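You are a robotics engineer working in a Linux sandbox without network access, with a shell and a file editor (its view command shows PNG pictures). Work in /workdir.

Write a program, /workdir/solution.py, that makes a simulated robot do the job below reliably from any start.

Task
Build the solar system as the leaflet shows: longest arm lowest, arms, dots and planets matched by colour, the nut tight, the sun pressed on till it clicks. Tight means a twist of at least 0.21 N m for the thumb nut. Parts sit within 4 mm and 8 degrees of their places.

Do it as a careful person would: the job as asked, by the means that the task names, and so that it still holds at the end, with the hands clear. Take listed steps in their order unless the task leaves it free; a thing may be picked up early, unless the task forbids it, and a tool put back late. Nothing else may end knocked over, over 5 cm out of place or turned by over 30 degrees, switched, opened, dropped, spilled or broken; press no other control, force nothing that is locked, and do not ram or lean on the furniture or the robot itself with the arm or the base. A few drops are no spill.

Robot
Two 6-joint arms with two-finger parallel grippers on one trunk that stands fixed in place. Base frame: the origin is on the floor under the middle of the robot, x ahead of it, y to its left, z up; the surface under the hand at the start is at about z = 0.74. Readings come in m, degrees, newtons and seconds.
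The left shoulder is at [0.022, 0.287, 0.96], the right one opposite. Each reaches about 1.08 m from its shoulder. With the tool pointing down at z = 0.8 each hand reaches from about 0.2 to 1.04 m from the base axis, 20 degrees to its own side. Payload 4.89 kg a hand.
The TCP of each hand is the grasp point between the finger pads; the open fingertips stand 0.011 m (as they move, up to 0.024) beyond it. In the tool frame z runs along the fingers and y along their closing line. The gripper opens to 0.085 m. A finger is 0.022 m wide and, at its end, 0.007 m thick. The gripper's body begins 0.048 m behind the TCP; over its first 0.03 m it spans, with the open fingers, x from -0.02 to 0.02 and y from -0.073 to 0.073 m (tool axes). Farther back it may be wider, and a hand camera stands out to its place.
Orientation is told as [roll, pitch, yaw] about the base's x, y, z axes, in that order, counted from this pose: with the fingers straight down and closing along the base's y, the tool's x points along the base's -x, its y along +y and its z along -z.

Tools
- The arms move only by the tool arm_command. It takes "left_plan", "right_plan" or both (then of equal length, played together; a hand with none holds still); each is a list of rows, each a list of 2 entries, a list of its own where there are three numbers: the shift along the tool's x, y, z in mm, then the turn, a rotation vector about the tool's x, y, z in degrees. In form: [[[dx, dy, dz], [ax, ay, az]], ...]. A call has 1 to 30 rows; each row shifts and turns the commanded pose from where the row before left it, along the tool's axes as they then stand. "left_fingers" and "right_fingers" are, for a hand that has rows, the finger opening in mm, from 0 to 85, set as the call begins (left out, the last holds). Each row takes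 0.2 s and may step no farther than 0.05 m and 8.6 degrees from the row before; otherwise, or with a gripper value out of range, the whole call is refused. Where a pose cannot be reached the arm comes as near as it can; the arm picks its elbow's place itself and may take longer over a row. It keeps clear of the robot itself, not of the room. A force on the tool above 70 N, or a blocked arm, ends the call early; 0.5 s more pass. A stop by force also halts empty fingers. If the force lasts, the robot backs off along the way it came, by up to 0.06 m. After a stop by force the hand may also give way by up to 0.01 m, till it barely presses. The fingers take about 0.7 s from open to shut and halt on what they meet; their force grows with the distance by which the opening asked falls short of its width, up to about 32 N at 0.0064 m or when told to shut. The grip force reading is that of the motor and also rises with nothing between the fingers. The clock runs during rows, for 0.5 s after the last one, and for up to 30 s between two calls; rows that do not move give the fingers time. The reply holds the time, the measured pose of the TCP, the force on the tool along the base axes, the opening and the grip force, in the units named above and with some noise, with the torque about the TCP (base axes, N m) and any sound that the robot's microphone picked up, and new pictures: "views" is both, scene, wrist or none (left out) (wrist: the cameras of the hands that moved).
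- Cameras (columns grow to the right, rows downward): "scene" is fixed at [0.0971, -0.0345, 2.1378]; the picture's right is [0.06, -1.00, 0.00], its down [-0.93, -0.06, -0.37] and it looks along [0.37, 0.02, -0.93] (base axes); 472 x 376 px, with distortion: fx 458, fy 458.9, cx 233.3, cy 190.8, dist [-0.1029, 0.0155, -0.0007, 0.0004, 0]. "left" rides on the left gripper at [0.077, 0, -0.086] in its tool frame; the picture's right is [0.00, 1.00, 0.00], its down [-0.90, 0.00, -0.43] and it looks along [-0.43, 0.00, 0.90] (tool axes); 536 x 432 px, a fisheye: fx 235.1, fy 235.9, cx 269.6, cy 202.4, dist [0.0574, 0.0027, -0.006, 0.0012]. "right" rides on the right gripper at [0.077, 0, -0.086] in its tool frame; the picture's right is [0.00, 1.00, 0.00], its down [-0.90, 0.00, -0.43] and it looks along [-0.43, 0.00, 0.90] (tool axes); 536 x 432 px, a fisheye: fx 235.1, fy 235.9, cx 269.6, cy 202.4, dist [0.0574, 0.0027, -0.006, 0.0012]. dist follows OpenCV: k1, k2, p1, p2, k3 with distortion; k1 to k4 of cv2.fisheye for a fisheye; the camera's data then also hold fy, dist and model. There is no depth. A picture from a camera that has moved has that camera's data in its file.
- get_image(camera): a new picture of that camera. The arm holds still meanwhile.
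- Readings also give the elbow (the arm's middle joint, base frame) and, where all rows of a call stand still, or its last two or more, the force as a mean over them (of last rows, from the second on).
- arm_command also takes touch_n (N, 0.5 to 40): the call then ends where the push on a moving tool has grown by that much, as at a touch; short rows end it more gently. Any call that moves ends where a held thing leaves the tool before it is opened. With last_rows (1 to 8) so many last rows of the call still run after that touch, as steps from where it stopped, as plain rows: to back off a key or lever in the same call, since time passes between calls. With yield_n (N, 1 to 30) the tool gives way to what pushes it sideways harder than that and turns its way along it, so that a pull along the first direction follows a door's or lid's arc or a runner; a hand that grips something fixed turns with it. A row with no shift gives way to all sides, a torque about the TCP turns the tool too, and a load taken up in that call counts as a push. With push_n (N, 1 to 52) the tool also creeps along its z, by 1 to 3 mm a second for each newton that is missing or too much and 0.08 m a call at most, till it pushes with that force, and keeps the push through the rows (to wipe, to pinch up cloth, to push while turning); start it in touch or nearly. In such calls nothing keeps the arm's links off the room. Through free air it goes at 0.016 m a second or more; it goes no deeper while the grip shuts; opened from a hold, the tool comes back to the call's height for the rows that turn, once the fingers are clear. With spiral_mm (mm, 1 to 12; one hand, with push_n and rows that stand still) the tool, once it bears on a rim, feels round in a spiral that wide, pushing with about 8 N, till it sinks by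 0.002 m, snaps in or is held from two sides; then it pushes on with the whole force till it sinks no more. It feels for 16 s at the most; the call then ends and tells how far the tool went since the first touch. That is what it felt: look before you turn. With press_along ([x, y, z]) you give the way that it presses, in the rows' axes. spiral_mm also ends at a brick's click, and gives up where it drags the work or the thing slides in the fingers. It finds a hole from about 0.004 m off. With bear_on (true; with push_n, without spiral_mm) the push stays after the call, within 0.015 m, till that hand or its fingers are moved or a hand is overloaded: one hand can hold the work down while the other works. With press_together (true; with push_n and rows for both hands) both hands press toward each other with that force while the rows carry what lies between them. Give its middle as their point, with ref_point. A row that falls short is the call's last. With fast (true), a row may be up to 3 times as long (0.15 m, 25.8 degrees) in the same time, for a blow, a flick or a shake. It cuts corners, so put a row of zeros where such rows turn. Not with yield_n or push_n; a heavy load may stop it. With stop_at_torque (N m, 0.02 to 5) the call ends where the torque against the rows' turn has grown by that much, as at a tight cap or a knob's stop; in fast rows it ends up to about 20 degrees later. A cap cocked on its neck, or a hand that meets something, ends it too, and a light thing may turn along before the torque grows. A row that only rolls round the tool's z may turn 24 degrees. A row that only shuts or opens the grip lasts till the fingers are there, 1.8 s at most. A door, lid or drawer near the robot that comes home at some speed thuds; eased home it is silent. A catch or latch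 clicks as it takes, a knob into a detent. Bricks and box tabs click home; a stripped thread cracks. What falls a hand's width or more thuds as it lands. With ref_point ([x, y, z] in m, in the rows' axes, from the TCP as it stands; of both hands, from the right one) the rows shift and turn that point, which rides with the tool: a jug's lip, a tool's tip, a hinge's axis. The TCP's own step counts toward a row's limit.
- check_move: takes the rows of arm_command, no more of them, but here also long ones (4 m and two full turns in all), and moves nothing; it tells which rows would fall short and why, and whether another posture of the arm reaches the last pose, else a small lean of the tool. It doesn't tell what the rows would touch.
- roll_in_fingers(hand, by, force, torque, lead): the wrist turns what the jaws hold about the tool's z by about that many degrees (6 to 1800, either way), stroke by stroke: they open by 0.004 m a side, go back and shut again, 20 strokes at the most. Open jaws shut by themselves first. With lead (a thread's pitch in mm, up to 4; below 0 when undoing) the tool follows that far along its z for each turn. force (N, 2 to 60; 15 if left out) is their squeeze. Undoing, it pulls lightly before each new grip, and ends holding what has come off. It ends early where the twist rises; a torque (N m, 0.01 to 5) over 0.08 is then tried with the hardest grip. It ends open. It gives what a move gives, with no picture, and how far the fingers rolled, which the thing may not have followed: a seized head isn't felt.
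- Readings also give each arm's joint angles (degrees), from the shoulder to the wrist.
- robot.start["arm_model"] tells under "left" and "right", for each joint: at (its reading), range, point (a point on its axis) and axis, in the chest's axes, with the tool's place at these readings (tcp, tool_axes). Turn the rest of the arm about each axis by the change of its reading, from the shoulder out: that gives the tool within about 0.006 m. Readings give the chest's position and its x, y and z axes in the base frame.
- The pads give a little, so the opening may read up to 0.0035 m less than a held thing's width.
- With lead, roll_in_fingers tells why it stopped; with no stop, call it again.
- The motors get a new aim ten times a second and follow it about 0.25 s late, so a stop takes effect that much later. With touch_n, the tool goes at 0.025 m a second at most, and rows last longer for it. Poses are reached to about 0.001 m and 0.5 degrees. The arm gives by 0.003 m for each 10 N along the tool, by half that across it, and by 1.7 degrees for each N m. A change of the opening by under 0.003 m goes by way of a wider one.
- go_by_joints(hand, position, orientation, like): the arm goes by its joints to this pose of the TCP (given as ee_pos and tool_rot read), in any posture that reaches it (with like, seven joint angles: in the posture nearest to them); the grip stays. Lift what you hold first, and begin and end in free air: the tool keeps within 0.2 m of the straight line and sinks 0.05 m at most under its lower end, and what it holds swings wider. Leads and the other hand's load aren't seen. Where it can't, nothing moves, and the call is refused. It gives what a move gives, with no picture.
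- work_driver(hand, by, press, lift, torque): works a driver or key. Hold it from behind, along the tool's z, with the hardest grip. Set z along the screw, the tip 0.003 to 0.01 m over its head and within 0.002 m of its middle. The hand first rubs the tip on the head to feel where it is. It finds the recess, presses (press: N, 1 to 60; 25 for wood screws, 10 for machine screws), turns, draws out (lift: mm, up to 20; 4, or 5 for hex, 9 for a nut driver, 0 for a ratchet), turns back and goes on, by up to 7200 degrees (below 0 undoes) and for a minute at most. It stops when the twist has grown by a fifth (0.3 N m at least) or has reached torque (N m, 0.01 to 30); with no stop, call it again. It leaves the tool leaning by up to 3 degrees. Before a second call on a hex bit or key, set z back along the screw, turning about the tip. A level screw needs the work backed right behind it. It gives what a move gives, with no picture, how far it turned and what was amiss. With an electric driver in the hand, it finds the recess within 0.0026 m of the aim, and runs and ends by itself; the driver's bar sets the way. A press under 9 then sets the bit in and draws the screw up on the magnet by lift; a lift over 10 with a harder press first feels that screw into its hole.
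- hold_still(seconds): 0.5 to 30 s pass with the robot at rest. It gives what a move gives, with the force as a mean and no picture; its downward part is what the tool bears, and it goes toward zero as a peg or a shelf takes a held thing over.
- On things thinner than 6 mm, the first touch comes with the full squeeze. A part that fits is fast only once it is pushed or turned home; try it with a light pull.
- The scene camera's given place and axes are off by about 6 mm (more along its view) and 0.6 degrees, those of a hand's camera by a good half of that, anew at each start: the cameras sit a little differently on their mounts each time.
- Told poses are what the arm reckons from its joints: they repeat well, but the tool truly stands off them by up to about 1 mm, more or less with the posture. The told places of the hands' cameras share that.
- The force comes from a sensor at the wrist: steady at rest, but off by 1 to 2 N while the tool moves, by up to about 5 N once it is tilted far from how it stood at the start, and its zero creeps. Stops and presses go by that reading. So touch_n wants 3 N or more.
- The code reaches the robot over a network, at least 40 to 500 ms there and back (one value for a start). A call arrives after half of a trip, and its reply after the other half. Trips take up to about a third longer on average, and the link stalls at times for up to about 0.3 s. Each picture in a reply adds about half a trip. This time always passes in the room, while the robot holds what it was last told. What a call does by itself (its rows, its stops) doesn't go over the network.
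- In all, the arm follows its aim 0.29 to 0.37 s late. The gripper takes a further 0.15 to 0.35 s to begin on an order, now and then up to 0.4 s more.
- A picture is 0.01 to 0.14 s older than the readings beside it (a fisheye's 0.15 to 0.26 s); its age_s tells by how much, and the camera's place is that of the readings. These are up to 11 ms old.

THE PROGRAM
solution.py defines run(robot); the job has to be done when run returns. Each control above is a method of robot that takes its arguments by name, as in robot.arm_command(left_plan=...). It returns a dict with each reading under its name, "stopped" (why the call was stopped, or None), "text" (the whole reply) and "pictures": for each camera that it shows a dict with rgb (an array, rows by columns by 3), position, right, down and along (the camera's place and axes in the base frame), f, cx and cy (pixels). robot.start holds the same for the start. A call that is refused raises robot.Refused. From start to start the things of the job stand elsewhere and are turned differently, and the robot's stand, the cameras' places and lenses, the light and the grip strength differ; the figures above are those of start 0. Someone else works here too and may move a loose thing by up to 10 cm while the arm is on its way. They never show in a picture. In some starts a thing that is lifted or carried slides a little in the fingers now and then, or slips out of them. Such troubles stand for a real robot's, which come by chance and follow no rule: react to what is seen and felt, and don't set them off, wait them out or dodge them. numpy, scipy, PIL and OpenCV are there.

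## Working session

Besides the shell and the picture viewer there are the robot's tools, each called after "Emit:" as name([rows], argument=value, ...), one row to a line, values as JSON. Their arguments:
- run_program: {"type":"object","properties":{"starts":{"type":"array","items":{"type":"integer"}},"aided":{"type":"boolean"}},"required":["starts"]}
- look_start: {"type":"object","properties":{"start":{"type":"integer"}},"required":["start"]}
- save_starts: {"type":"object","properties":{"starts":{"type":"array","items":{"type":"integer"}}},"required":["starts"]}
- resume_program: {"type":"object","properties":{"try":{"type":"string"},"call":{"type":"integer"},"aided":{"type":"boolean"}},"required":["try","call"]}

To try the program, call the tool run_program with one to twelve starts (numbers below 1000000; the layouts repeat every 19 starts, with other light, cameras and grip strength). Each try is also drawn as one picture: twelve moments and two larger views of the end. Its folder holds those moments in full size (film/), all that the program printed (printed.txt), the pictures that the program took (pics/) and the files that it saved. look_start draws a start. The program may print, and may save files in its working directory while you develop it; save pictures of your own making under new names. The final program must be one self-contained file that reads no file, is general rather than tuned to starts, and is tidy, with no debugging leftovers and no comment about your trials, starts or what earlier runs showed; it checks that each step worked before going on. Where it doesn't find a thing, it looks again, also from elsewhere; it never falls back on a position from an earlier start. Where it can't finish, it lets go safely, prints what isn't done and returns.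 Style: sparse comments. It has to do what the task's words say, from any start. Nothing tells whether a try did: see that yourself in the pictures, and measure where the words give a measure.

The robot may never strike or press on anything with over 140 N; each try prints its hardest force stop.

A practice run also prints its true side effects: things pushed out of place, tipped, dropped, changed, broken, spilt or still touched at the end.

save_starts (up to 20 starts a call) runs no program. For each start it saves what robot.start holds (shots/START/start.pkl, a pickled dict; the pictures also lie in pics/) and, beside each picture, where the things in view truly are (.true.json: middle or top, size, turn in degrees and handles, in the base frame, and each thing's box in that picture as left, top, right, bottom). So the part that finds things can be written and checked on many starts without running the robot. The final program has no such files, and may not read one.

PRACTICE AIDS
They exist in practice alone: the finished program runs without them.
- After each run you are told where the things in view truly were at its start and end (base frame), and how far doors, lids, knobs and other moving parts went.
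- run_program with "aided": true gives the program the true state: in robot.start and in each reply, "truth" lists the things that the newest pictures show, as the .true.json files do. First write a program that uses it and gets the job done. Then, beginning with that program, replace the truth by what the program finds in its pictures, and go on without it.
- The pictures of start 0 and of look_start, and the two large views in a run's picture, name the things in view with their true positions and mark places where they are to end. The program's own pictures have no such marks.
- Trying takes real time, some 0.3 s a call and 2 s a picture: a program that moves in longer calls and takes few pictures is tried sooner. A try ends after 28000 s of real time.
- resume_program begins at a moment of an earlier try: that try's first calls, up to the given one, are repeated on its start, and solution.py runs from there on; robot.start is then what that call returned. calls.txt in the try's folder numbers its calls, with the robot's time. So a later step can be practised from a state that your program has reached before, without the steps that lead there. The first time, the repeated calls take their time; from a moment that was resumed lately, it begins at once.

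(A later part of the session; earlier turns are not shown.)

Emit:
run_program(starts=[114,115,117,119,120,121,123,130], aided=true)

```text
start 114: the program ran to its end; ended at 1695 s after 627 calls; force stops 0; side effects: none; picture: runs/014_start114/film.png
truly, at the start (base frame, m): solar system base middle [0.715, 0.05, 0.818], turned -90.0 degrees; purple planet arm middle [0.704, 0.406, 0.806], turned 75.0 degrees; model neptune middle [0.674, -0.083, 0.755], turned -90.0 degrees; teal planet arm middle [0.551, 0.179, 0.8], turned -101.0 degrees; model uranus middle [0.526, 0.035, 0.755], turned -155.0 degrees; yellow planet arm middle [0.866, 0.326, 0.794], turned -24.0 degrees; model saturn middle [0.775, -0.171, 0.768], turned -72.0 degrees; planet ring middle [0.691, -0.361, 0.757], turned -54.0 degrees; orange planet arm middle [0.555, 0.361, 0.788], turned 101.0 degrees; model jupiter middle [0.798, -0.074, 0.761], turned 98.0 degrees; red planet arm middle [0.75, 0.2, 0.782], turned -141.0 degrees; model mars middle [0.704, -0.149, 0.75], turned -49.0 degrees; blue planet arm middle [0.552, -0.264, 0.776], turned -77.0 degrees; model earth middle [0.672, -0.459, 0.752], turned 130.0 degrees; white planet arm middle [0.643, -0.278, 0.77], turned 173.0 degrees; model venus middle [0.497, -0.354, 0.752], turned -34.0 degrees
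truly, at the end (base frame, m): solar system base middle [0.715, 0.05, 0.818], turned -90.0 degrees; purple planet arm middle [0.715, -0.031, 0.828], turned -90.0 degrees; model neptune middle [0.716, -0.122, 0.9], turned 105.0 degrees; teal planet arm middle [0.766, 0.101, 0.834], turned 45.0 degrees; model uranus middle [0.824, 0.158, 0.9], turned 71.0 degrees; yellow planet arm middle [0.652, 0.049, 0.84], turned -179.0 degrees; model saturn middle [0.58, 0.049, 0.903], turned -59.0 degrees; planet ring middle [0.58, 0.049, 0.902], turned -54.0 degrees; orange planet arm middle [0.754, 0.012, 0.846], turned -45.0 degrees; model jupiter middle [0.799, -0.033, 0.906], turned 98.0 degrees; red planet arm middle [0.715, 0.095, 0.852], turned 90.0 degrees; model mars middle [0.714, 0.149, 0.894], turned -65.0 degrees; blue planet arm middle [0.689, 0.024, 0.858], turned -135.0 degrees; model earth middle [0.655, -0.009, 0.896], turned 145.0 degrees; white planet arm middle [0.744, 0.05, 0.863], turned 0.0 degrees; model venus middle [0.783, 0.049, 0.896], turned -4.0 degrees
[96 240] TROUBLE (made) dropping purple arm [0.7  0.31 0.81]
[98 244] TROUBLE purple arm slipped out of the fingers
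[339 864] TROUBLE (made) dropping nut [ 0.72 -0.27  0.82]
[341 868] TROUBLE nut slipped out of the fingers
[541 1493] TROUBLE saturn does not find its seat
[626 1689] DONE

start 115: the program ran to its end; ended at 683 s after 273 calls; force stops 0; side effects: none; picture: runs/014_start115/film.png
truly, at the start (base frame, m): solar system base middle [0.505, -0.004, 0.818], turned 92.0 degrees; purple planet arm middle [0.525, 0.312, 0.806], turned 93.0 degrees; model neptune middle [0.644, -0.308, 0.765], turned -155.0 degrees; teal planet arm middle [0.394, 0.239, 0.8], turned 104.0 degrees; model uranus middle [0.69, -0.498, 0.755], turned 54.0 degrees; yellow planet arm middle [0.719, 0.226, 0.794], turned -102.0 degrees; model saturn middle [0.473, -0.423, 0.758], turned 92.0 degrees; planet ring middle [0.477, -0.36, 0.757], turned -55.0 degrees; orange planet arm middle [0.47, 0.298, 0.788], turned 92.0 degrees; model jupiter middle [0.557, -0.142, 0.761], turned 161.0 degrees; red planet arm middle [0.633, 0.33, 0.782], turned 92.0 degrees; model mars middle [0.699, -0.176, 0.75], turned -131.0 degrees; blue planet arm middle [0.377, -0.275, 0.776], turned -78.0 degrees; model earth middle [0.763, -0.061, 0.752], turned -44.0 degrees; white planet arm middle [0.462, -0.247, 0.77], turned -77.0 degrees; model venus middle [0.757, -0.448, 0.752], turned 134.0 degrees
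truly, at the end (base frame, m): solar system base middle [0.505, -0.004, 0.818], turned 92.0 degrees; purple planet arm middle [0.502, 0.078, 0.828], turned 92.0 degrees; model neptune middle [0.644, -0.308, 0.765], turned -155.0 degrees; teal planet arm middle [0.577, -0.118, 0.8], turned 2.0 degrees; model uranus middle [0.69, -0.498, 0.755], turned 54.0 degrees; yellow planet arm middle [0.719, 0.226, 0.794], turned -102.0 degrees; model saturn middle [0.473, -0.423, 0.758], turned 92.0 degrees; planet ring middle [0.477, -0.36, 0.757], turned -55.0 degrees; orange planet arm middle [0.47, 0.298, 0.788], turned 92.0 degrees; model jupiter middle [0.558, -0.144, 0.761], turned 161.0 degrees; red planet arm middle [0.633, 0.33, 0.782], turned 92.0 degrees; model mars middle [0.699, -0.176, 0.75], turned -131.0 degrees; blue planet arm middle [0.586, 0.18, 0.776], turned 119.0 degrees; model earth middle [0.763, -0.061, 0.752], turned -44.0 degrees; white planet arm middle [0.462, -0.247, 0.77], turned -77.0 degrees; model venus middle [0.757, -0.448, 0.752], turned 134.0 degrees
[66 177] TROUBLE (made) dropping purple arm [ 0.51 -0.01  0.97]
[68 181] TROUBLE purple arm slipped out of the fingers
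[129 329] TROUBLE (made) dropping teal arm [0.42 0.15 0.99]
[131 333] TROUBLE teal arm slipped out of the fingers
[187 484] TROUBLE no free place for teal arm
[189 487] TROUBLE no free place for teal arm
[215 544] TROUBLE no free place for teal arm
[241 599] TROUBLE no free place for teal arm
[267 653] TROUBLE no free place for teal arm
[267 653] TROUBLE SKIP teal arm too many tries
[267 653] Stopped: too many tries. Not done: teal arm, yellow arm, orange arm, red arm, blue arm, white arm, grey arm, nut, mars, earth, venus, mercury, neptune, uranus,

start 117: the program ran to its end; ended at 1632 s after 635 calls; force stops 0; side effects: none; picture: runs/014_start117/film.png
truly, at the start (base frame, m): solar system base middle [0.61, 0.001, 0.818], turned -141.0 degrees; purple planet arm middle [0.694, 0.273, 0.806], turned 94.0 degrees; model neptune middle [0.894, -0.071, 0.755], turned 47.0 degrees; teal planet arm middle [0.562, 0.264, 0.8], turned 86.0 degrees; model uranus middle [0.815, -0.555, 0.755], turned 31.0 degrees; yellow planet arm middle [0.846, 0.047, 0.794], turned 49.0 degrees; model saturn middle [0.768, -0.154, 0.758], turned -4.0 degrees; planet ring middle [0.747, -0.505, 0.757], turned -108.0 degrees; orange planet arm middle [0.629, 0.227, 0.788], turned -97.0 degrees; model jupiter middle [0.632, -0.55, 0.761], turned -30.0 degrees; red planet arm middle [0.85, 0.206, 0.782], turned 63.0 degrees; model mars middle [0.798, -0.181, 0.75], turned 141.0 degrees; blue planet arm middle [0.553, -0.314, 0.776], turned 71.0 degrees; model earth middle [0.564, -0.535, 0.752], turned -70.0 degrees; white planet arm middle [0.615, -0.299, 0.77], turned -90.0 degrees; model venus middle [0.69, -0.402, 0.752], turned 54.0 degrees
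truly, at the end (base frame, m): solar system base middle [0.61, 0.001, 0.818], turned -141.0 degrees; purple planet arm middle [0.545, -0.049, 0.828], turned -142.0 degrees; model neptune middle [0.894, -0.071, 0.755], turned 47.0 degrees; teal planet arm middle [0.682, -0.007, 0.834], turned -6.0 degrees; model uranus middle [0.815, -0.554, 0.755], turned 21.0 degrees; yellow planet arm middle [0.569, 0.049, 0.84], turned 130.0 degrees; model saturn middle [0.768, -0.154, 0.758], turned -4.0 degrees; planet ring middle [0.747, -0.505, 0.757], turned -108.0 degrees; orange planet arm middle [0.605, -0.053, 0.846], turned -95.0 degrees; model jupiter middle [0.632, -0.55, 0.761], turned -30.0 degrees; red planet arm middle [0.645, 0.031, 0.851], turned 40.0 degrees; model mars middle [0.798, -0.181, 0.75], turned 141.0 degrees; blue planet arm middle [0.57, 0.005, 0.856], turned 174.0 degrees; model earth middle [0.564, -0.535, 0.752], turned -70.0 degrees; white planet arm middle [0.594, -0.309, 0.77], turned 120.0 degrees; model venus middle [0.69, -0.402, 0.752], turned 54.0 degrees
[64 165] TROUBLE (made) dropping purple arm [0.72 0.2  0.81]
[66 169] TROUBLE purple arm slipped out of the fingers
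[143 377] TROUBLE (made) dropping teal arm [0.58 0.14 0.99]
[145 380] TROUBLE teal arm slipped out of the fingers
[175 454] TROUBLE no clear way for the left hand
[208 542] TROUBLE teal arm is not in sight
[263 685] TROUBLE teal arm slipped out of the fingers
[354 921] TROUBLE (made) dropping orange arm [0.61 0.29 0.81]
[356 925] TROUBLE orange arm slipped out of the fingers
[456 1173] TROUBLE (made) dropping white arm [ 0.61 -0.27  0.98]
[458 1177] TROUBLE white arm slipped out of the fingers
[484 1230] TROUBLE no way to take hold of white arm
[519 1331] TROUBLE white arm is not in sight
[555 1423] TROUBLE the fingers shut to 0 mm on white arm
[631 1611] TROUBLE no way to take hold of white arm
[631 1611] TROUBLE SKIP white arm too many tries
[631 1611] Stopped: too many tries. Not done: white arm, grey arm, nut, mars, earth, venus, mercury, neptune, uranus, saturn, jupiter, ring, sun.

start 119: the program ran to its end; ended at 1630 s after 620 calls; force stops 0; side effects: solar nut on the floor; picture: runs/014_start119/film.png
truly, at the start (base frame, m): solar system base middle [0.651, 0.182, 0.818], turned -50.0 degrees; purple planet arm middle [0.676, 0.45, 0.806], turned 83.0 degrees; model neptune middle [0.848, -0.021, 0.755], turned -46.0 degrees; teal planet arm middle [0.517, 0.419, 0.8], turned 94.0 degrees; model uranus middle [0.69, -0.232, 0.755], turned 63.0 degrees; yellow planet arm middle [0.871, 0.288, 0.794], turned 49.0 degrees; model saturn middle [0.764, -0.105, 0.758], turned 21.0 degrees; planet ring middle [0.678, -0.309, 0.757], turned -85.0 degrees; orange planet arm middle [0.593, 0.402, 0.788], turned 104.0 degrees; model jupiter middle [0.761, -0.046, 0.761], turned -34.0 degrees; red planet arm middle [0.746, 0.436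, 0.782], turned 99.0 degrees; model mars middle [0.568, -0.35, 0.75], turned 142.0 degrees; blue planet arm middle [0.559, -0.158, 0.776], turned 96.0 degrees; model earth middle [0.879, -0.184, 0.752], turned 30.0 degrees; white planet arm middle [0.66, -0.097, 0.77], turned 34.0 degrees; model venus middle [0.804, -0.194, 0.762], turned -163.0 degrees
truly, at the end (base frame, m): solar system base middle [0.589, 0.143, 0.818], turned -51.0 degrees; purple planet arm middle [0.64, 0.079, 0.828], turned -51.0 degrees; model neptune middle [0.848, -0.021, 0.755], turned -46.0 degrees; teal planet arm middle [0.596, 0.215, 0.834], turned 85.0 degrees; model uranus middle [0.69, -0.232, 0.755], turned 63.0 degrees; yellow planet arm middle [0.54, 0.102, 0.84], turned -140.0 degrees; model saturn middle [0.764, -0.105, 0.758], turned 21.0 degrees; planet ring middle [0.678, -0.309, 0.757], turned -85.0 degrees; orange planet arm middle [0.643, 0.138, 0.846], turned -5.0 degrees; model jupiter middle [0.761, -0.046, 0.761], turned -34.0 degrees; red planet arm middle [0.56, 0.178, 0.852], turned 130.0 degrees; model mars middle [0.568, -0.35, 0.75], turned 142.0 degrees; blue planet arm middle [0.585, 0.105, 0.857], turned -96.0 degrees; model earth middle [0.879, -0.184, 0.752], turned 30.0 degrees; white planet arm middle [0.613, 0.162, 0.863], turned 39.0 degrees; model venus middle [0.804, -0.194, 0.762], turned -163.0 degrees
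[80 202] TROUBLE (made) dropping purple arm [0.64 0.29 1.14]
[82 206] TROUBLE purple arm slipped out of the fingers
[118 290] TROUBLE (made) dropping red arm [0.71 0.3  0.99]
[120 294] TROUBLE red arm slipped out of the fingers
[285 723] TROUBLE (made) dropping blue arm [ 0.56 -0.15  0.99]
[287 726] TROUBLE blue arm slipped out of the fingers
[369 942] TROUBLE (made) dropping white arm [ 0.63 -0.12  0.93]
[371 945] TROUBLE white arm slipped out of the fingers
[426 1073] TROUBLE (made) dropping grey arm [ 0.63 -0.2   0.81]
[428 1077] TROUBLE grey arm slipped out of the fingers
[487 1210] TROUBLE (made) dropping nut [0.57 0.07 0.99]
[489 1213] TROUBLE nut slipped out of the fingers
[532 1353] TROUBLE no way to take hold of nut
[565 1442] TROUBLE no way to take hold of nut
[593 1520] TROUBLE nut is not in sight
[619 1596] TROUBLE nut is not in sight
[619 1596] TROUBLE SKIP nut too many tries
[619 1596] Stopped: too many tries. Not done: nut, mars, earth, venus, mercury, neptune, uranus, saturn, jupiter, ring, sun.

start 120: the program ran to its end; ended at 2556 s after 990 calls; force stops 0; side effects: none; picture: runs/014_start120/film.png
truly, at the start (base frame, m): solar system base middle [0.591, 0.117, 0.818], turned 171.0 degrees; purple planet arm middle [0.635, 0.325, 0.806], turned 90.0 degrees; model neptune middle [0.625, -0.42, 0.755], turned 71.0 degrees; teal planet arm middle [0.497, 0.319, 0.8], turned 91.0 degrees; model uranus middle [0.555, -0.313, 0.755], turned 176.0 degrees; yellow planet arm middle [0.798, 0.087, 0.794], turned 52.0 degrees; model saturn middle [0.782, -0.466, 0.759], turned -76.0 degrees; planet ring middle [0.592, -0.368, 0.757], turned -103.0 degrees; orange planet arm middle [0.551, 0.298, 0.788], turned 95.0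 degrees; model jupiter middle [0.789, -0.113, 0.761], turned 97.0 degrees; red planet arm middle [0.815, 0.258, 0.782], turned -132.0 degrees; model mars middle [0.87, -0.169, 0.75], turned -34.0 degrees; blue planet arm middle [0.488, -0.208, 0.776], turned -77.0 degrees; model earth middle [0.678, -0.212, 0.752], turned -154.0 degrees; white planet arm middle [0.611, -0.128, 0.77], turned 0.0 degrees; model venus middle [0.648, -0.302, 0.752], turned 9.0 degrees
truly, at the end (base frame, m): solar system base middle [0.591, 0.117, 0.818], turned 171.0 degrees; purple planet arm middle [0.511, 0.13, 0.828], turned 171.0 degrees; model neptune middle [0.422, 0.143, 0.9], turned 146.0 degrees; teal planet arm middle [0.634, 0.059, 0.834], turned -54.0 degrees; model uranus middle [0.682, -0.007, 0.9], turned -124.0 degrees; yellow planet arm middle [0.601, 0.18, 0.84], turned 81.0 degrees; model saturn middle [0.612, 0.251, 0.903], turned -40.0 degrees; planet ring middle [0.612, 0.252, 0.902], turned 173.0 degrees; orange planet arm middle [0.547, 0.085, 0.846], turned -144.0 degrees; model jupiter middle [0.495, 0.048, 0.906], turned 94.0 degrees; red planet arm middle [0.636, 0.11, 0.852], turned -8.0 degrees; model mars middle [0.69, 0.103, 0.894], turned -19.0 degrees; blue planet arm middle [0.569, 0.148, 0.858], turned 126.0 degrees; model earth middle [0.542, 0.185, 0.896], turned -46.0 degrees; white planet arm middle [0.586, 0.088, 0.863], turned -99.0 degrees; model venus middle [0.58, 0.05, 0.896], turned 10.0 degrees
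[64 159] TROUBLE (made) dropping purple arm [0.65 0.23 0.81]
[66 163] TROUBLE purple arm slipped out of the fingers
[223 562] TROUBLE (made) dropping blue arm [ 0.46 -0.17  0.82]
[225 566] TROUBLE blue arm slipped out of the fingers
[299 742] TROUBLE (made) dropping white arm [ 0.59 -0.15  0.81]
[301 746] TROUBLE white arm slipped out of the fingers
[404 992] TROUBLE (made) dropping nut [ 0.6  -0.21  0.99]
[406 995] TROUBLE nut slipped out of the fingers
[448 1110] TROUBLE nut does not find its seat
[457 1140] TROUBLE nut does not find its seat
[554 1530] TROUBLE (made) dropping earth [ 0.66 -0.25  1.  ]
[556 1534] TROUBLE earth slipped out of the fingers
[715 1912] TROUBLE (made) dropping uranus [ 0.55 -0.31  0.85]
[717 1916] TROUBLE uranus slipped out of the fingers
[775 2047] TROUBLE (made) dropping saturn [ 0.55 -0.07  1.03]
[777 2051] TROUBLE saturn slipped out of the fingers
[889 2325] TROUBLE (made) dropping jupiter [ 0.79 -0.11  0.8 ]
[891 2329] TROUBLE jupiter slipped out of the fingers
[989 2550] DONE

start 121: the program ran to its end; ended at 2070 s after 760 calls; force stops 0; side effects: none; picture: runs/014_start121/film.png
truly, at the start (base frame, m): solar system base middle [0.64, 0.056, 0.818], turned 12.0 degrees; purple planet arm middle [0.682, 0.295, 0.806], turned 84.0 degrees; model neptune middle [0.674, -0.322, 0.755], turned 2.0 degrees; teal planet arm middle [0.505, 0.265, 0.8], turned 90.0 degrees; model uranus middle [0.871, 0.031, 0.755], turned 56.0 degrees; yellow planet arm middle [0.8, 0.092, 0.794], turned 104.0 degrees; model saturn middle [0.729, -0.476, 0.758], turned -156.0 degrees; planet ring middle [0.669, -0.38, 0.752], turned -102.0 degrees; orange planet arm middle [0.591, 0.263, 0.788], turned 82.0 degrees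; model jupiter middle [0.857, -0.505, 0.761], turned 163.0 degrees; red planet arm middle [0.85, 0.263, 0.782], turned -68.0 degrees; model mars middle [0.703, -0.306, 0.75], turned -43.0 degrees; blue planet arm middle [0.544, -0.256, 0.776], turned -97.0 degrees; model earth middle [0.881, -0.126, 0.752], turned -106.0 degrees; white planet arm middle [0.691, -0.203, 0.77], turned -102.0 degrees; model venus middle [0.524, -0.46, 0.752], turned -138.0 degrees
truly, at the end (base frame, m): solar system base middle [0.64, 0.058, 0.818], turned 10.0 degrees; purple planet arm middle [0.721, 0.073, 0.828], turned 10.0 degrees; model neptune middle [0.809, 0.089, 0.9], turned 136.0 degrees; teal planet arm middle [0.581, 0.099, 0.834], turned 145.0 degrees; model uranus middle [0.514, 0.146, 0.9], turned 101.0 degrees; yellow planet arm middle [0.652, -0.004, 0.84], turned -79.0 degrees; model saturn middle [0.666, -0.075, 0.903], turned -91.0 degrees; planet ring middle [0.666, -0.074, 0.902], turned 93.0 degrees; orange planet arm middle [0.671, 0.103, 0.846], turned 55.0 degrees; model jupiter middle [0.708, 0.155, 0.906], turned -174.0 degrees; red planet arm middle [0.596, 0.05, 0.852], turned -170.0 degrees; model mars middle [0.542, 0.041, 0.894], turned -59.0 degrees; blue planet arm middle [0.671, 0.037, 0.858], turned -35.0 degrees; model earth middle [0.709, 0.011, 0.896], turned -77.0 degrees; white planet arm middle [0.634, 0.087, 0.863], turned 102.0 degrees; model venus middle [0.626, 0.125, 0.896], turned -123.0 degrees
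[80 204] TROUBLE (made) dropping purple arm [0.67 0.21 0.82]
[82 208] TROUBLE purple arm slipped out of the fingers
[140 364] TROUBLE (made) dropping teal arm [0.51 0.2  0.82]
[142 368] TROUBLE teal arm slipped out of the fingers
[222 573] TROUBLE (made) dropping orange arm [0.6  0.21 0.82]
[224 577] TROUBLE orange arm slipped out of the fingers
[299 772] TROUBLE (made) dropping red arm [0.85 0.32 0.81]
[301 776] TROUBLE red arm slipped out of the fingers
[375 964] TROUBLE (made) dropping blue arm [ 0.57 -0.22  0.81]
[377 968] TROUBLE blue arm slipped out of the fingers
[491 1252] TROUBLE (made) dropping nut [ 0.64 -0.35  0.82]
[493 1256] TROUBLE nut slipped out of the fingers
[759 2064] DONE

start 123: the program ran to its end; ended at 1023 s after 422 calls; force stops 0; side effects: none; picture: runs/014_start123/film.png
truly, at the start (base frame, m): solar system base middle [0.552, -0.045, 0.818], turned -87.0 degrees; purple planet arm middle [0.539, 0.346, 0.806], turned 72.0 degrees; model neptune middle [0.491, -0.343, 0.755], turned -132.0 degrees; teal planet arm middle [0.529, 0.149, 0.8], turned 10.0 degrees; model uranus middle [0.743, 0.029, 0.755], turned 33.0 degrees; yellow planet arm middle [0.743, 0.207, 0.794], turned 113.0 degrees; model saturn middle [0.544, -0.41, 0.777], turned 73.0 degrees; planet ring middle [0.52, -0.41, 0.757], turned -90.0 degrees; orange planet arm middle [0.44, 0.336, 0.788], turned 90.0 degrees; model jupiter middle [0.74, -0.337, 0.761], turned 44.0 degrees; red planet arm middle [0.643, 0.293, 0.782], turned 99.0 degrees; model mars middle [0.653, -0.282, 0.76], turned 60.0 degrees; blue planet arm middle [0.389, -0.132, 0.776], turned -13.0 degrees; model earth middle [0.466, -0.428, 0.752], turned -105.0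 degrees; white planet arm middle [0.533, -0.217, 0.77], turned -91.0 degrees; model venus middle [0.664, -0.491, 0.752], turned 2.0 degrees
truly, at the end (base frame, m): solar system base middle [0.552, -0.045, 0.818], turned -87.0 degrees; purple planet arm middle [0.557, -0.127, 0.828], turned -87.0 degrees; model neptune middle [0.491, -0.343, 0.755], turned -132.0 degrees; teal planet arm middle [0.6, 0.009, 0.834], turned 49.0 degrees; model uranus middle [0.743, 0.029, 0.755], turned 33.0 degrees; yellow planet arm middle [0.488, -0.05, 0.839], turned -176.0 degrees; model saturn middle [0.544, -0.41, 0.777], turned 73.0 degrees; planet ring middle [0.52, -0.41, 0.757], turned -90.0 degrees; orange planet arm middle [0.594, -0.082, 0.845], turned -41.0 degrees; model jupiter middle [0.74, -0.337, 0.761], turned 44.0 degrees; red planet arm middle [0.55, 0.002, 0.851], turned 93.0 degrees; model mars middle [0.653, -0.282, 0.76], turned 60.0 degrees; blue planet arm middle [0.473, -0.171, 0.751], turned 51.0 degrees; model earth middle [0.466, -0.428, 0.752], turned -105.0 degrees; white planet arm middle [0.718, -0.107, 0.77], turned -90.0 degrees; model venus middle [0.664, -0.491, 0.752], turned 2.0 degrees
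[103 264] TROUBLE (made) dropping teal arm [0.47 0.12 0.81]
[105 268] TROUBLE teal arm slipped out of the fingers
[138 345] TROUBLE teal arm is not in sight
[294 758] TROUBLE (made) dropping blue arm [ 0.35 -0.15  0.81]
[296 762] TROUBLE blue arm slipped out of the fingers
[334 846] TROUBLE no free place for blue arm
[336 850] TROUBLE no free place for blue arm
[364 899] TROUBLE no free place for blue arm
[390 946] TROUBLE no free place for blue arm
[416 994] TROUBLE no free place for blue arm
[416 994] TROUBLE SKIP blue arm too many tries
[416 994] Stopped: too many tries. Not done: blue arm, white arm, grey arm, nut, mars, earth, venus, mercury, neptune, uranus, saturn, jupiter, ring, sun.

start 130: the program ran to its end; ended at 2611 s after 967 calls; force stops 0; side effects: none; picture: runs/014_start130/film.png
truly, at the start (base frame, m): solar system base middle [0.69, 0.214, 0.818], turned 115.0 degrees; purple planet arm middle [0.594, 0.49, 0.806], turned 86.0 degrees; model neptune middle [0.581, -0.332, 0.755], turned -101.0 degrees; teal planet arm middle [0.474, 0.224, 0.8], turned -19.0 degrees; model uranus middle [0.732, -0.286, 0.765], turned -46.0 degrees; yellow planet arm middle [0.774, 0.401, 0.794], turned -2.0 degrees; model saturn middle [0.522, -0.195, 0.758], turned -176.0 degrees; planet ring middle [0.543, -0.262, 0.757], turned -94.0 degrees; orange planet arm middle [0.504, 0.372, 0.788], turned -99.0 degrees; model jupiter middle [0.842, -0.113, 0.761], turned 40.0 degrees; red planet arm middle [0.652, 0.424, 0.782], turned 95.0 degrees; model mars middle [0.785, -0.165, 0.75], turned 43.0 degrees; blue planet arm middle [0.443, -0.152, 0.776], turned 115.0 degrees; model earth middle [0.529, 0.06, 0.752], turned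 174.0 degrees; white planet arm middle [0.528, -0.107, 0.77], turned -81.0 degrees; model venus middle [0.613, -0.25, 0.752], turned 17.0 degrees
truly, at the end (base frame, m): solar system base middle [0.69, 0.214, 0.818], turned 115.0 degrees; purple planet arm middle [0.656, 0.287, 0.828], turned 115.0 degrees; model neptune middle [0.617, 0.369, 0.9], turned -116.0 degrees; teal planet arm middle [0.666, 0.145, 0.834], turned -110.0 degrees; model uranus middle [0.638, 0.069, 0.9], turned -78.0 degrees; yellow planet arm middle [0.748, 0.241, 0.84], turned 25.0 degrees; model saturn middle [0.813, 0.271, 0.903], turned -86.0 degrees; planet ring middle [0.813, 0.271, 0.902], turned 54.0 degrees; orange planet arm middle [0.64, 0.232, 0.846], turned 160.0 degrees; model jupiter middle [0.58, 0.254, 0.906], turned 13.0 degrees; red planet arm middle [0.71, 0.173, 0.852], turned -65.0 degrees; model mars middle [0.732, 0.123, 0.894], turned 43.0 degrees; blue planet arm middle [0.703, 0.249, 0.858], turned 70.0 degrees; model earth middle [0.719, 0.292, 0.896], turned -172.0 degrees; white planet arm middle [0.664, 0.202, 0.863], turned -155.0 degrees; model venus middle [0.629, 0.185, 0.896], turned -62.0 degrees
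[106 274] TROUBLE (made) dropping yellow arm [0.72 0.38 0.81]
[108 277] TROUBLE yellow arm slipped out of the fingers
[184 475] TROUBLE (made) dropping orange arm [0.54 0.43 0.81]
[186 479] TROUBLE orange arm slipped out of the fingers
[243 618] TROUBLE red arm slipped out of the fingers
[302 766] TROUBLE (made) dropping blue arm [ 0.44 -0.2   0.81]
[304 770] TROUBLE blue arm slipped out of the fingers
[417 1046] TROUBLE (made) dropping nut [0.69 0.11 0.99]
[419 1049] TROUBLE nut slipped out of the fingers
[486 1236] TROUBLE nut does not find its seat
[495 1267] TROUBLE nut does not find its seat
[821 2255] TROUBLE (made) dropping jupiter [ 0.53 -0.11  0.99]
[823 2258] TROUBLE jupiter slipped out of the fingers
[910 2483] TROUBLE (made) dropping ring [0.81 0.26 0.99]
[912 2487] TROUBLE ring slipped out of the fingers
[966 2605] DONE
```

```bash
cd /workdir && wc -l src/*.py && ls runs | tail -30
```

```text
  270 src/a_parts.py
  257 src/b_vision.py
  214 src/c_finding.py
  286 src/d_robot.py
  230 src/e_scene.py
  327 src/f_planning.py
  356 src/g_job.py
   57 src/z_debug.py
 1997 total
011_start16
011_start18
011_start2
011_start3
011_start4
011_start7
012_start100
012_start101
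012_start103
012_start104
012_start105
012_start106
012_start95
012_start96
013_start107
013_start108
013_start109
013_start110
013_start112
013_start113
013_start97
013_start99
014_start114
014_start115
014_start117
014_start119
014_start120
014_start121
014_start123
014_start130
```

```bash
cd /workdir && cat src/g_job.py
```

```text
# ---------------------------------------------------------------- the job

NUT_TORQUE = 0.3
THREAD_PITCH = 1.25
THREAD_START = 12 * MM
# A part is aimed below its seat, and has to be stopped close to it.
OVERSHOOT, SEAT_PLAY = 4.5 * MM, 3 * MM
MOST_STEPS = 60


class Job(Planner):
    """The steps of the job. Each of them checks its own result and raises Trouble if it is amiss."""

    def sight(self, thing, views):
        """Whether a thing that is about to be taken is still at its place; if not, it is looked for nearby."""
        before = thing.pose
        if not self.confirm(thing, views[-1:]) or apart(before, thing.pose)[0] > 0.012:
            print('moved', thing.name, thing.share, apart(before, thing.pose))  #DBG
            thing.pose = None
            self.find(views[-1:], thorough=False)
            return False
        thing.pose = before
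        self.confirm(thing, views)
        self.follow_neighbours(views[-2:], thing.position, thing)
        if thing.kind == 'ball':
            hole = find_hole(thing, thing.position, views[-1])
            print('hole from above', hole, round(find_hole.darkness, 2))  #DBG
            if hole is not None:
                thing.pose, thing.hole_seen = aligned(thing.pose, -hole), True
        return True

    def pick(self, thing, mounting, grip):
        """Takes a thing up, unless a close look shows that the plan has to be made anew."""
        hand, thing.hole_seen = grip.hand, False
        self.park(self.other(hand))
        spin = spin_of(hand.side, grip.pose)
        aside = self.viewpoint(hand, thing.beads()[:, :3].mean(0), spin - math.copysign(70, spin), 0.28)
        views = self.look_from(hand, [aside])
        for attempt in range(5):
            if views and not self.sight(thing, views):
                return
            grip = self.plan(thing, mounting, [hand], steady=attempt > 0)
            if not grip:
                return
            outside = shifted(grip.pose, APPROACH * grip.way_out)
            distance, turned = apart(hand.pose, outside)
            if distance < 0.012 and turned < 8:
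                break
            self.go(hand, outside, grip.opening)
            views.append(hand.look())
        else:
            raise Trouble('%s does not keep its place in the pictures' % thing.name)
        print('pick', thing.name, hand.side, 'mount' if mounting else 'aside', 'cost %.1f tilt %.0f share %.2f' % (grip.cost, angle(grip.pose[:3, 2], -Z) * np.sign(grip.pose[2, 0]), thing.share), 'SLANT' * (grip.way_out is not Z))  #DBG
        hand.way_out = grip.way_out
        hand.move(shifted(grip.pose, 0.045 * grip.way_out), grip.opening)
        if hand.lower(grip.pose, 5, 3 * MM) > 2 * MM:
            raise Trouble('the fingers met something above ' + thing.name)
        hand.grip(0)
        if not -(10 if thing.name == 'saturn' else 4) * MM < hand.width - grip.width < 2.5 * MM:
            raise Trouble('the fingers shut to %.0f mm on %s' % (hand.width / MM, thing.name))
        hand.take(thing)
        hand.withdraw()
        if self.on_post(thing):
            hand.move(hand.raised(hand.pose, CARRY_HEIGHT))
        self.follow_hold(hand, hand.look())

    def follow_hold(self, hand, view):
        """Finds how the held thing sits in the fingers: it can slide and turn only between the flat pads."""
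        thing, closing = hand.held, view.tool[:3, 1]
        pinched = carry(hand.hold, thing.waist) if hand.width > 0.6 * thing.girth else 15 * MM * Z
        start, pivot = view.tool @ shifted(hand.hold, -pinched[1] * Y), carry(view.tool, pinched)
        sight = unit(pivot - view.eye)

        def about(axis):
            return np.r_[cross(np.radians(axis), start[:3, 3] - pivot) / MM, axis]

        across, centring, depth = (np.r_[v, 0, 0, 0] for v in (0.7 * cross(sight, closing), 0.35 * closing, sight))
        spin, droop = about(0.5 * start[:3, 2] * (thing.kind == 'arm')), about(5 * closing * (thing.name in ('saturn', 'ring')))
        pose, share = fit(thing, start, [view], np.array([across, centring, spin]), rough=True)
        slid, slid_share = fit(thing, start, [view], np.array([4 * across, centring, 5 * spin, droop, depth]), rough=True)
        print(' hold', thing.name, '%.2f/%.2f' % (share, slid_share), *[(f(p) @ view.tool[:3, :3]) for p in (pose, slid) for f in (lambda p: (p - start)[:3, 3] / MM, lambda p: rotvec(p[:3, :3] @ start[:3, :3].T))][:4 if slid_share > share + 0.17 else 2], 'SLID' * bool(slid_share > share + 0.17))  #DBG
        # One picture says little about depth and lean, so they are changed only on clear evidence.
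        if slid_share > share + 0.17:
            pose, share, hand.inspected = slid, slid_share, False
        if share < 0.35:
            raise Trouble('%s is not seen in the fingers' % thing.name)
        hand.hold = inverse(view.tool) @ pose

    def inspect(self, hand):
        """Shows a held ball to the other hand's camera, from more and more sides, to find its hole."""
        ball, other, sign = hand.held, self.other(hand), SIDES[hand.side]
        place = np.array([0.52, 0.0, 1.03])
        rotations = [pointing(yaw * sign, pitch) for yaw, pitch in (
            (70, 80), (105, 25), (35, 25), (35, -25), (105, -25), (-75, -25), (-145, -25), (-145, 25), (-75, 25))]
        rotations.sort(key=lambda rotation: rotation @ hand.hold[:3, 2] @ heading(60 * sign) < 0.72)
        for rotation in rotations:
            self.go(hand, frame(place - rotation @ hand.hold[:3, 3], rotation))
            self.go(other, looking_at(place, pointing(60 * sign, -70), 0.19), 0.085)
            view = other.look()
            ball.axis_known = False
            pose, share = locate(ball, hand.pose @ hand.hold, [view], carry_beads(hand.pose, finger_beads(hand.width)), 1.5)
            hole = find_hole(ball, pose[:3, 3], view)
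            print(' inspect %.2f dark %.2f' % (share, find_hole.darkness), (pose - hand.pose @ hand.hold)[:3, 3] / MM, None if hole is None else hole @ hand.pose[:3, :3])  #DBG
            if hole is not None:
                break
        else:
            hole = hand.pose[:3, 1]
        axis = -hole @ hand.pose[:3, :3]
        if angle(axis, hand.hold[:3, 2]) > 9:
            hand.hold = aligned(hand.hold, axis)
        ball.axis_known, ball.tumbled, hand.inspected = True, False, True
        self.park(other)

    def put_aside(self, hand):
        thing = hand.held
        self.park(self.other(hand))
        for attempt in range(3):
            place = self.placing(hand, thing, hand.hold, hand.width, self.free_places(hand), self.beads(), attempt > 0)
            if not place:
                raise Trouble('no free place for ' + thing.name)
            above = shifted(place.pose, 0.09 * Z)
            moved = apart(hand.pose, above)[0]
            self.go(hand, above)
            if attempt and moved < 0.05:
                break
            view = hand.look()
            with contextlib.suppress(Trouble):
                self.follow_hold(hand, view)
            self.follow_neighbours([view], place.pose[:3, 3])
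        print('aside', thing.name, place.pose[:3, 3], 'cost %.1f tilt %.0f' % (place.cost, angle((place.pose @ hand.hold)[:3, 2], Z)))  #DBG
        hand.lower(shifted(place.pose, 0.015 * Z), 4)
        hand.lower(shifted(place.pose, -0.5 * MM * Z), 4, 2 * MM)
        hand.release(place.opening)
        thing.pose, thing.tumbled = settled(thing, thing.pose), thing.tumbled or thing.axis[2] < 0.95
        hand.rise(0.06)

    def follow_support(self, part, views):
        """Brings the base up to date, and the arm or planet that is to carry a part."""
        if views[-1].shows(dot_places(self.base.pose)).sum() > 4:
            if self.follow_base(views[-1:]) > 3 * MM:
                del views[:-1]
            self.follow_base(views)
        if self.support(part) is not self.base:
            self.seated(self.support(part), views, 0.55)

    def line_up(self, hand):
        """Brings the held part to just above its support, by sight. Returns how to place it, if that can be done."""
        part, views = hand.held, []
        self.park(self.other(hand))
        for clearance in (0.05, 0.016, 0.016, 0.016, 0.016):
            place = self.mounting(hand, part, hand.hold, hand.width, self.beads(), bool(views))
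            if not place:
                return None
            above = shifted(place.pose, (self.entry(part) + clearance) * Z)
            distance, turned = apart(hand.pose, above)
            if len(views) > 1 and distance < 3 * MM and turned < 4:
                hand.move(shifted(place.pose, (self.entry(part) + 5 * MM) * Z))
                return place
            self.go(hand, above)
            views.append(hand.look())
            self.follow_hold(hand, views[-1])
            self.follow_support(part, views)
        raise Trouble('%s cannot be lined up' % part.name)

    def slide_arm_down(self, hand, pose):
        entry = self.entry(hand.held)
        if hand.lower(shifted(pose, (entry - 0.016) * Z), 4, 1.5 * MM) > 8 * MM:
            return False
        for twist in (0, 0, 2.5, -5, 7.5, -10):
            if twist:
                hand.move(hand.pose @ hand.hold @ frame(2 * MM * Z, turn(Z, twist)) @ inverse(hand.hold))
            left = hand.slide(pose[2, 3] - OVERSHOOT, 12, 2 * MM, 3) - OVERSHOOT
            print(' down', twist, 'left %.1f' % (left / MM), hand.force, (hand.pose - pose)[:2, 3] / MM, rotvec(hand.pose[:3, :3] @ pose[:3, :3].T))  #DBG
            if left < SEAT_PLAY:
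                return left > -SEAT_PLAY
        return False

    def lower_onto(self, hand, pose):
        """Lowers a planet onto its pin, or the ring onto Saturn, feeling round for the way in."""
        entry = self.entry(hand.held)
        for offset in [np.zeros(3), *circle(2.5 * MM, 0, count=5)][:6 if hand.failures else 1]:
            target = shifted(pose, offset - OVERSHOOT * Z)
            if offset.any():
                hand.rise(5 * MM)
                hand.move(shifted(pose, offset + (entry + 5 * MM) * Z))
            left = hand.lower(target, 3.5, MM) - OVERSHOOT
            print(' down', offset / MM, 'left %.1f' % (left / MM), hand.force)  #DBG
            for _ in range(2):
                if MM < left < entry - MM:
                    left = hand.slide(target[2, 3], 6, MM, 1.5) - OVERSHOOT
            if left < SEAT_PLAY:
                return left > -SEAT_PLAY
        return False

    def lower_nut(self, hand, pose):
        """Lowers the nut over the plain end of the post until it meets the thread."""
        if hand.lower(pose, 4, 1.5 * MM) > THREAD_START:
            print(' nut left', (hand.pose - pose)[:3, 3] / MM, hand.force)  #DBG
            hand.play([hand.pose] * 8, push_n=8, spiral_mm=3)
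        print(' nut left', (hand.pose - pose)[:3, 3] / MM, hand.force, hand.stopped)  #DBG
        return 2 * MM < (hand.pose - pose)[2, 3] < THREAD_START

    def press_sun_on(self, hand, pose):
        hand.heard = ''
        left = hand.lower(shifted(pose, 3 * MM * Z), 3.5, MM)
        print(' sun left %.1f' % (left / MM), hand.force, hand.heard)  #DBG
        for options in ({'push_n': 10}, {'push_n': 16, 'spiral_mm': 3}):
            if 'snap' not in hand.heard and (hand.inspected or left < 8 * MM):
                hand.play([hand.pose] * 8, **options)
                print(' push', (hand.pose - pose)[:3, 3] / MM, hand.force, hand.heard, hand.stopped)  #DBG
        return 'snap' in hand.heard

    def tighten(self, nut):
        """Screws down the nut that sits on the post, with the tool along the post."""
        hold = inverse(pinch(nut.waist, pointing(0), nut.girth, 6 * MM))
        places = [self.mounting(hand, nut, hold, nut.girth, self.beads(nut), True) for hand in self.hands]
        place = cheapest(filter(None, places), lambda grip: 0.0)
        if not place:
            raise Trouble('no way to take hold of the nut')
        hand = place.hand
        self.park(self.other(hand))
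        self.go(hand, shifted(place.pose, 0.07 * Z), place.opening)
        if self.follow_base([hand.look()]) > 2 * MM:
            return
        if hand.lower(shifted(place.pose, 6 * MM * Z), 5, 3 * MM) > 2 * MM:
            raise Trouble('the fingers met something above the nut')
        for _ in range(8):
            hand.roll(1800, NUT_TORQUE, THREAD_PITCH)
            print(' roll', hand.reply.get('fingers rolled'), hand.stopped, hand.heard, (hand.pose - place.pose)[:3, 3] / MM)  #DBG
            if hand.stopped:
                break
            if hand.pose[2, 3] < place.pose[2, 3] - MM:
                hand.rise(4 * MM)
        if 'torque asked for' not in hand.stopped:
            raise Trouble('the nut does not get tight')
        self.finish_with(hand, nut)

    def seated(self, part, views, least=0.4):
        """Whether the pictures show a part at its place in the model; its pose is brought up to date."""
        goal = self.goal(part)
        freedom = loose(0.3, 0.5, 0.3, 2) if part.kind == 'arm' else loose(1, 1, 3 * bool(part.bodies or part.rims))
        pose, share = fit(part, goal, views, freedom, self.beads(part), rough=True)
        print(' seated', part.name, '%.2f' % share, (pose - goal)[:3, 3] / MM, rotvec(goal[:3, :3].T @ pose[:3, :3]))  #DBG
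        if share < least or not self.in_place(part, pose):
            return False
        part.pose = pose
        return True

    def check_model(self, parts):
        """Looks at the model from all sides. Parts that are not seen at their places count as lost."""
        centre = self.base.position + 0.1 * Z
        hand = self.nearest_hand(centre)
        views = self.look_from(hand, [self.viewpoint(hand, centre, spin, 0.3) for spin in (-135, -45, 45, 135)])
        self.follow_base(views)
        lost = [part for part in parts if not self.seated(part, views)]
        for part in lost:
            part.pose, part.mounted, part.tumbled = None, False, True
        if lost:
            raise Trouble('%s is not seen at its place' % lost[0].name)

    def finish_with(self, hand, part):
        part.pose, part.mounted = self.goal(part), True
        hand.rise(self.entry(part) + 0.05)
        if part.kind == 'nut' or not self.seated(part, [hand.look()]):
            self.check_model([part])

    def mount(self, hand):
        part = hand.held
        place = self.line_up(hand)
        if not place:
            return self.put_aside(hand)
        print('mount', part.name, 'cost %.1f tilt %.0f' % (place.cost, angle(place.pose[:3, 2], -Z) * np.sign(place.pose[2, 0])))  #DBG
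        special = {'nut': self.lower_nut, 'sun': self.press_sun_on}
        if not special.get(part.name, self.slide_arm_down if part.kind == 'arm' else self.lower_onto)(hand, place.pose):
            raise Trouble('%s does not find its seat' % part.name)
        hand.release(place.opening)
        if part.kind == 'nut':
            hand.rise(0.06)
        else:
            self.finish_with(hand, part)

    def advance(self, part):
        """One step towards having a part mounted."""
        hand = next((hand for hand in self.hands if hand.held), None)
        if hand is None:
            if part.pose is None:
                raise Trouble('%s is not in sight' % part.name)
            if part.kind == 'nut' and self.on_post(part) and (part.pose - self.goal(part))[2, 3] < THREAD_START:
                self.tighten(part)
            elif part.name != 'sun' and self.in_place(part, part.pose):
                part.mounted = True
            else:
                self.pick(*self.next_grip(part))
        elif hand.held is not part or hand.failures > 1 or self.in_the_way(part):
            self.put_aside(hand)
        elif part.kind == 'ball' and not hand.inspected and (hand.failures or part.tumbled or part.axis[2] < 0.98):
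            self.inspect(hand)
        else:
            self.mount(hand)

    def recover(self, part):
        """Lifts the hands clear and, unless a second try with the part in the hand is due, looks at everything."""
        for hand in self.hands:
            hand.back_off(CARRY_HEIGHT + 0.04)
        if self.area and not any(hand.held and hand.failures < 2 for hand in self.hands):
            self.look_again(part)

    def build(self):
        steps, troubled = collections.Counter(), False
        while True:
            part = next((part for part in self.parts if not part.mounted), None)
            steps[part] += 4 if troubled else 1
            if steps[part] > MOST_STEPS:
                raise Trouble('too many tries')
            try:
                if troubled:
                    troubled = False
                    self.recover(part)
                elif self.area is None:
                    self.first_look()
                elif part:
                    self.advance(part)
                else:
                    covered = [self.support(part) for part in self.parts] + [self.things['nut']]
                    return self.check_model([part for part in self.parts if part not in covered])
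            except (Trouble, self.refused) as trouble:
                print('TROUBLE', trouble)  #DBG
                troubled = True

    def leave(self, hand):
        """Puts down what the hand still holds and takes it out of the way."""
        for step in (self.put_aside, self.set_down_here):
            with contextlib.suppress(Trouble, self.refused):
                hand.back_off(CARRY_HEIGHT + 0.04)
                if hand.held:
                    step(hand)
        with contextlib.suppress(Trouble, self.refused):
            self.park(hand)

    @staticmethod
    def set_down_here(hand):
        hand.lower(shifted(hand.pose, (TABLE - hand.held.lowest(hand.pose @ hand.hold)) * Z), 4, 3 * MM)
        hand.release(hand.width + 8 * MM)
        hand.move(hand.raised(hand.pose, CARRY_HEIGHT + 0.04))


def run(robot):
    job = Job(robot)
    globals()['JOB'] = job  #DBG
    try:
        job.build()
        print('DONE')  #DBG
    except (Trouble, robot.Refused) as trouble:
        print('Stopped: %s. Not done: %s.' % (trouble, ', '.join(p.name for p in job.parts if not p.mounted)))
    for hand in sorted(job.hands, key=lambda hand: hand.held is None):
        job.leave(hand)
```

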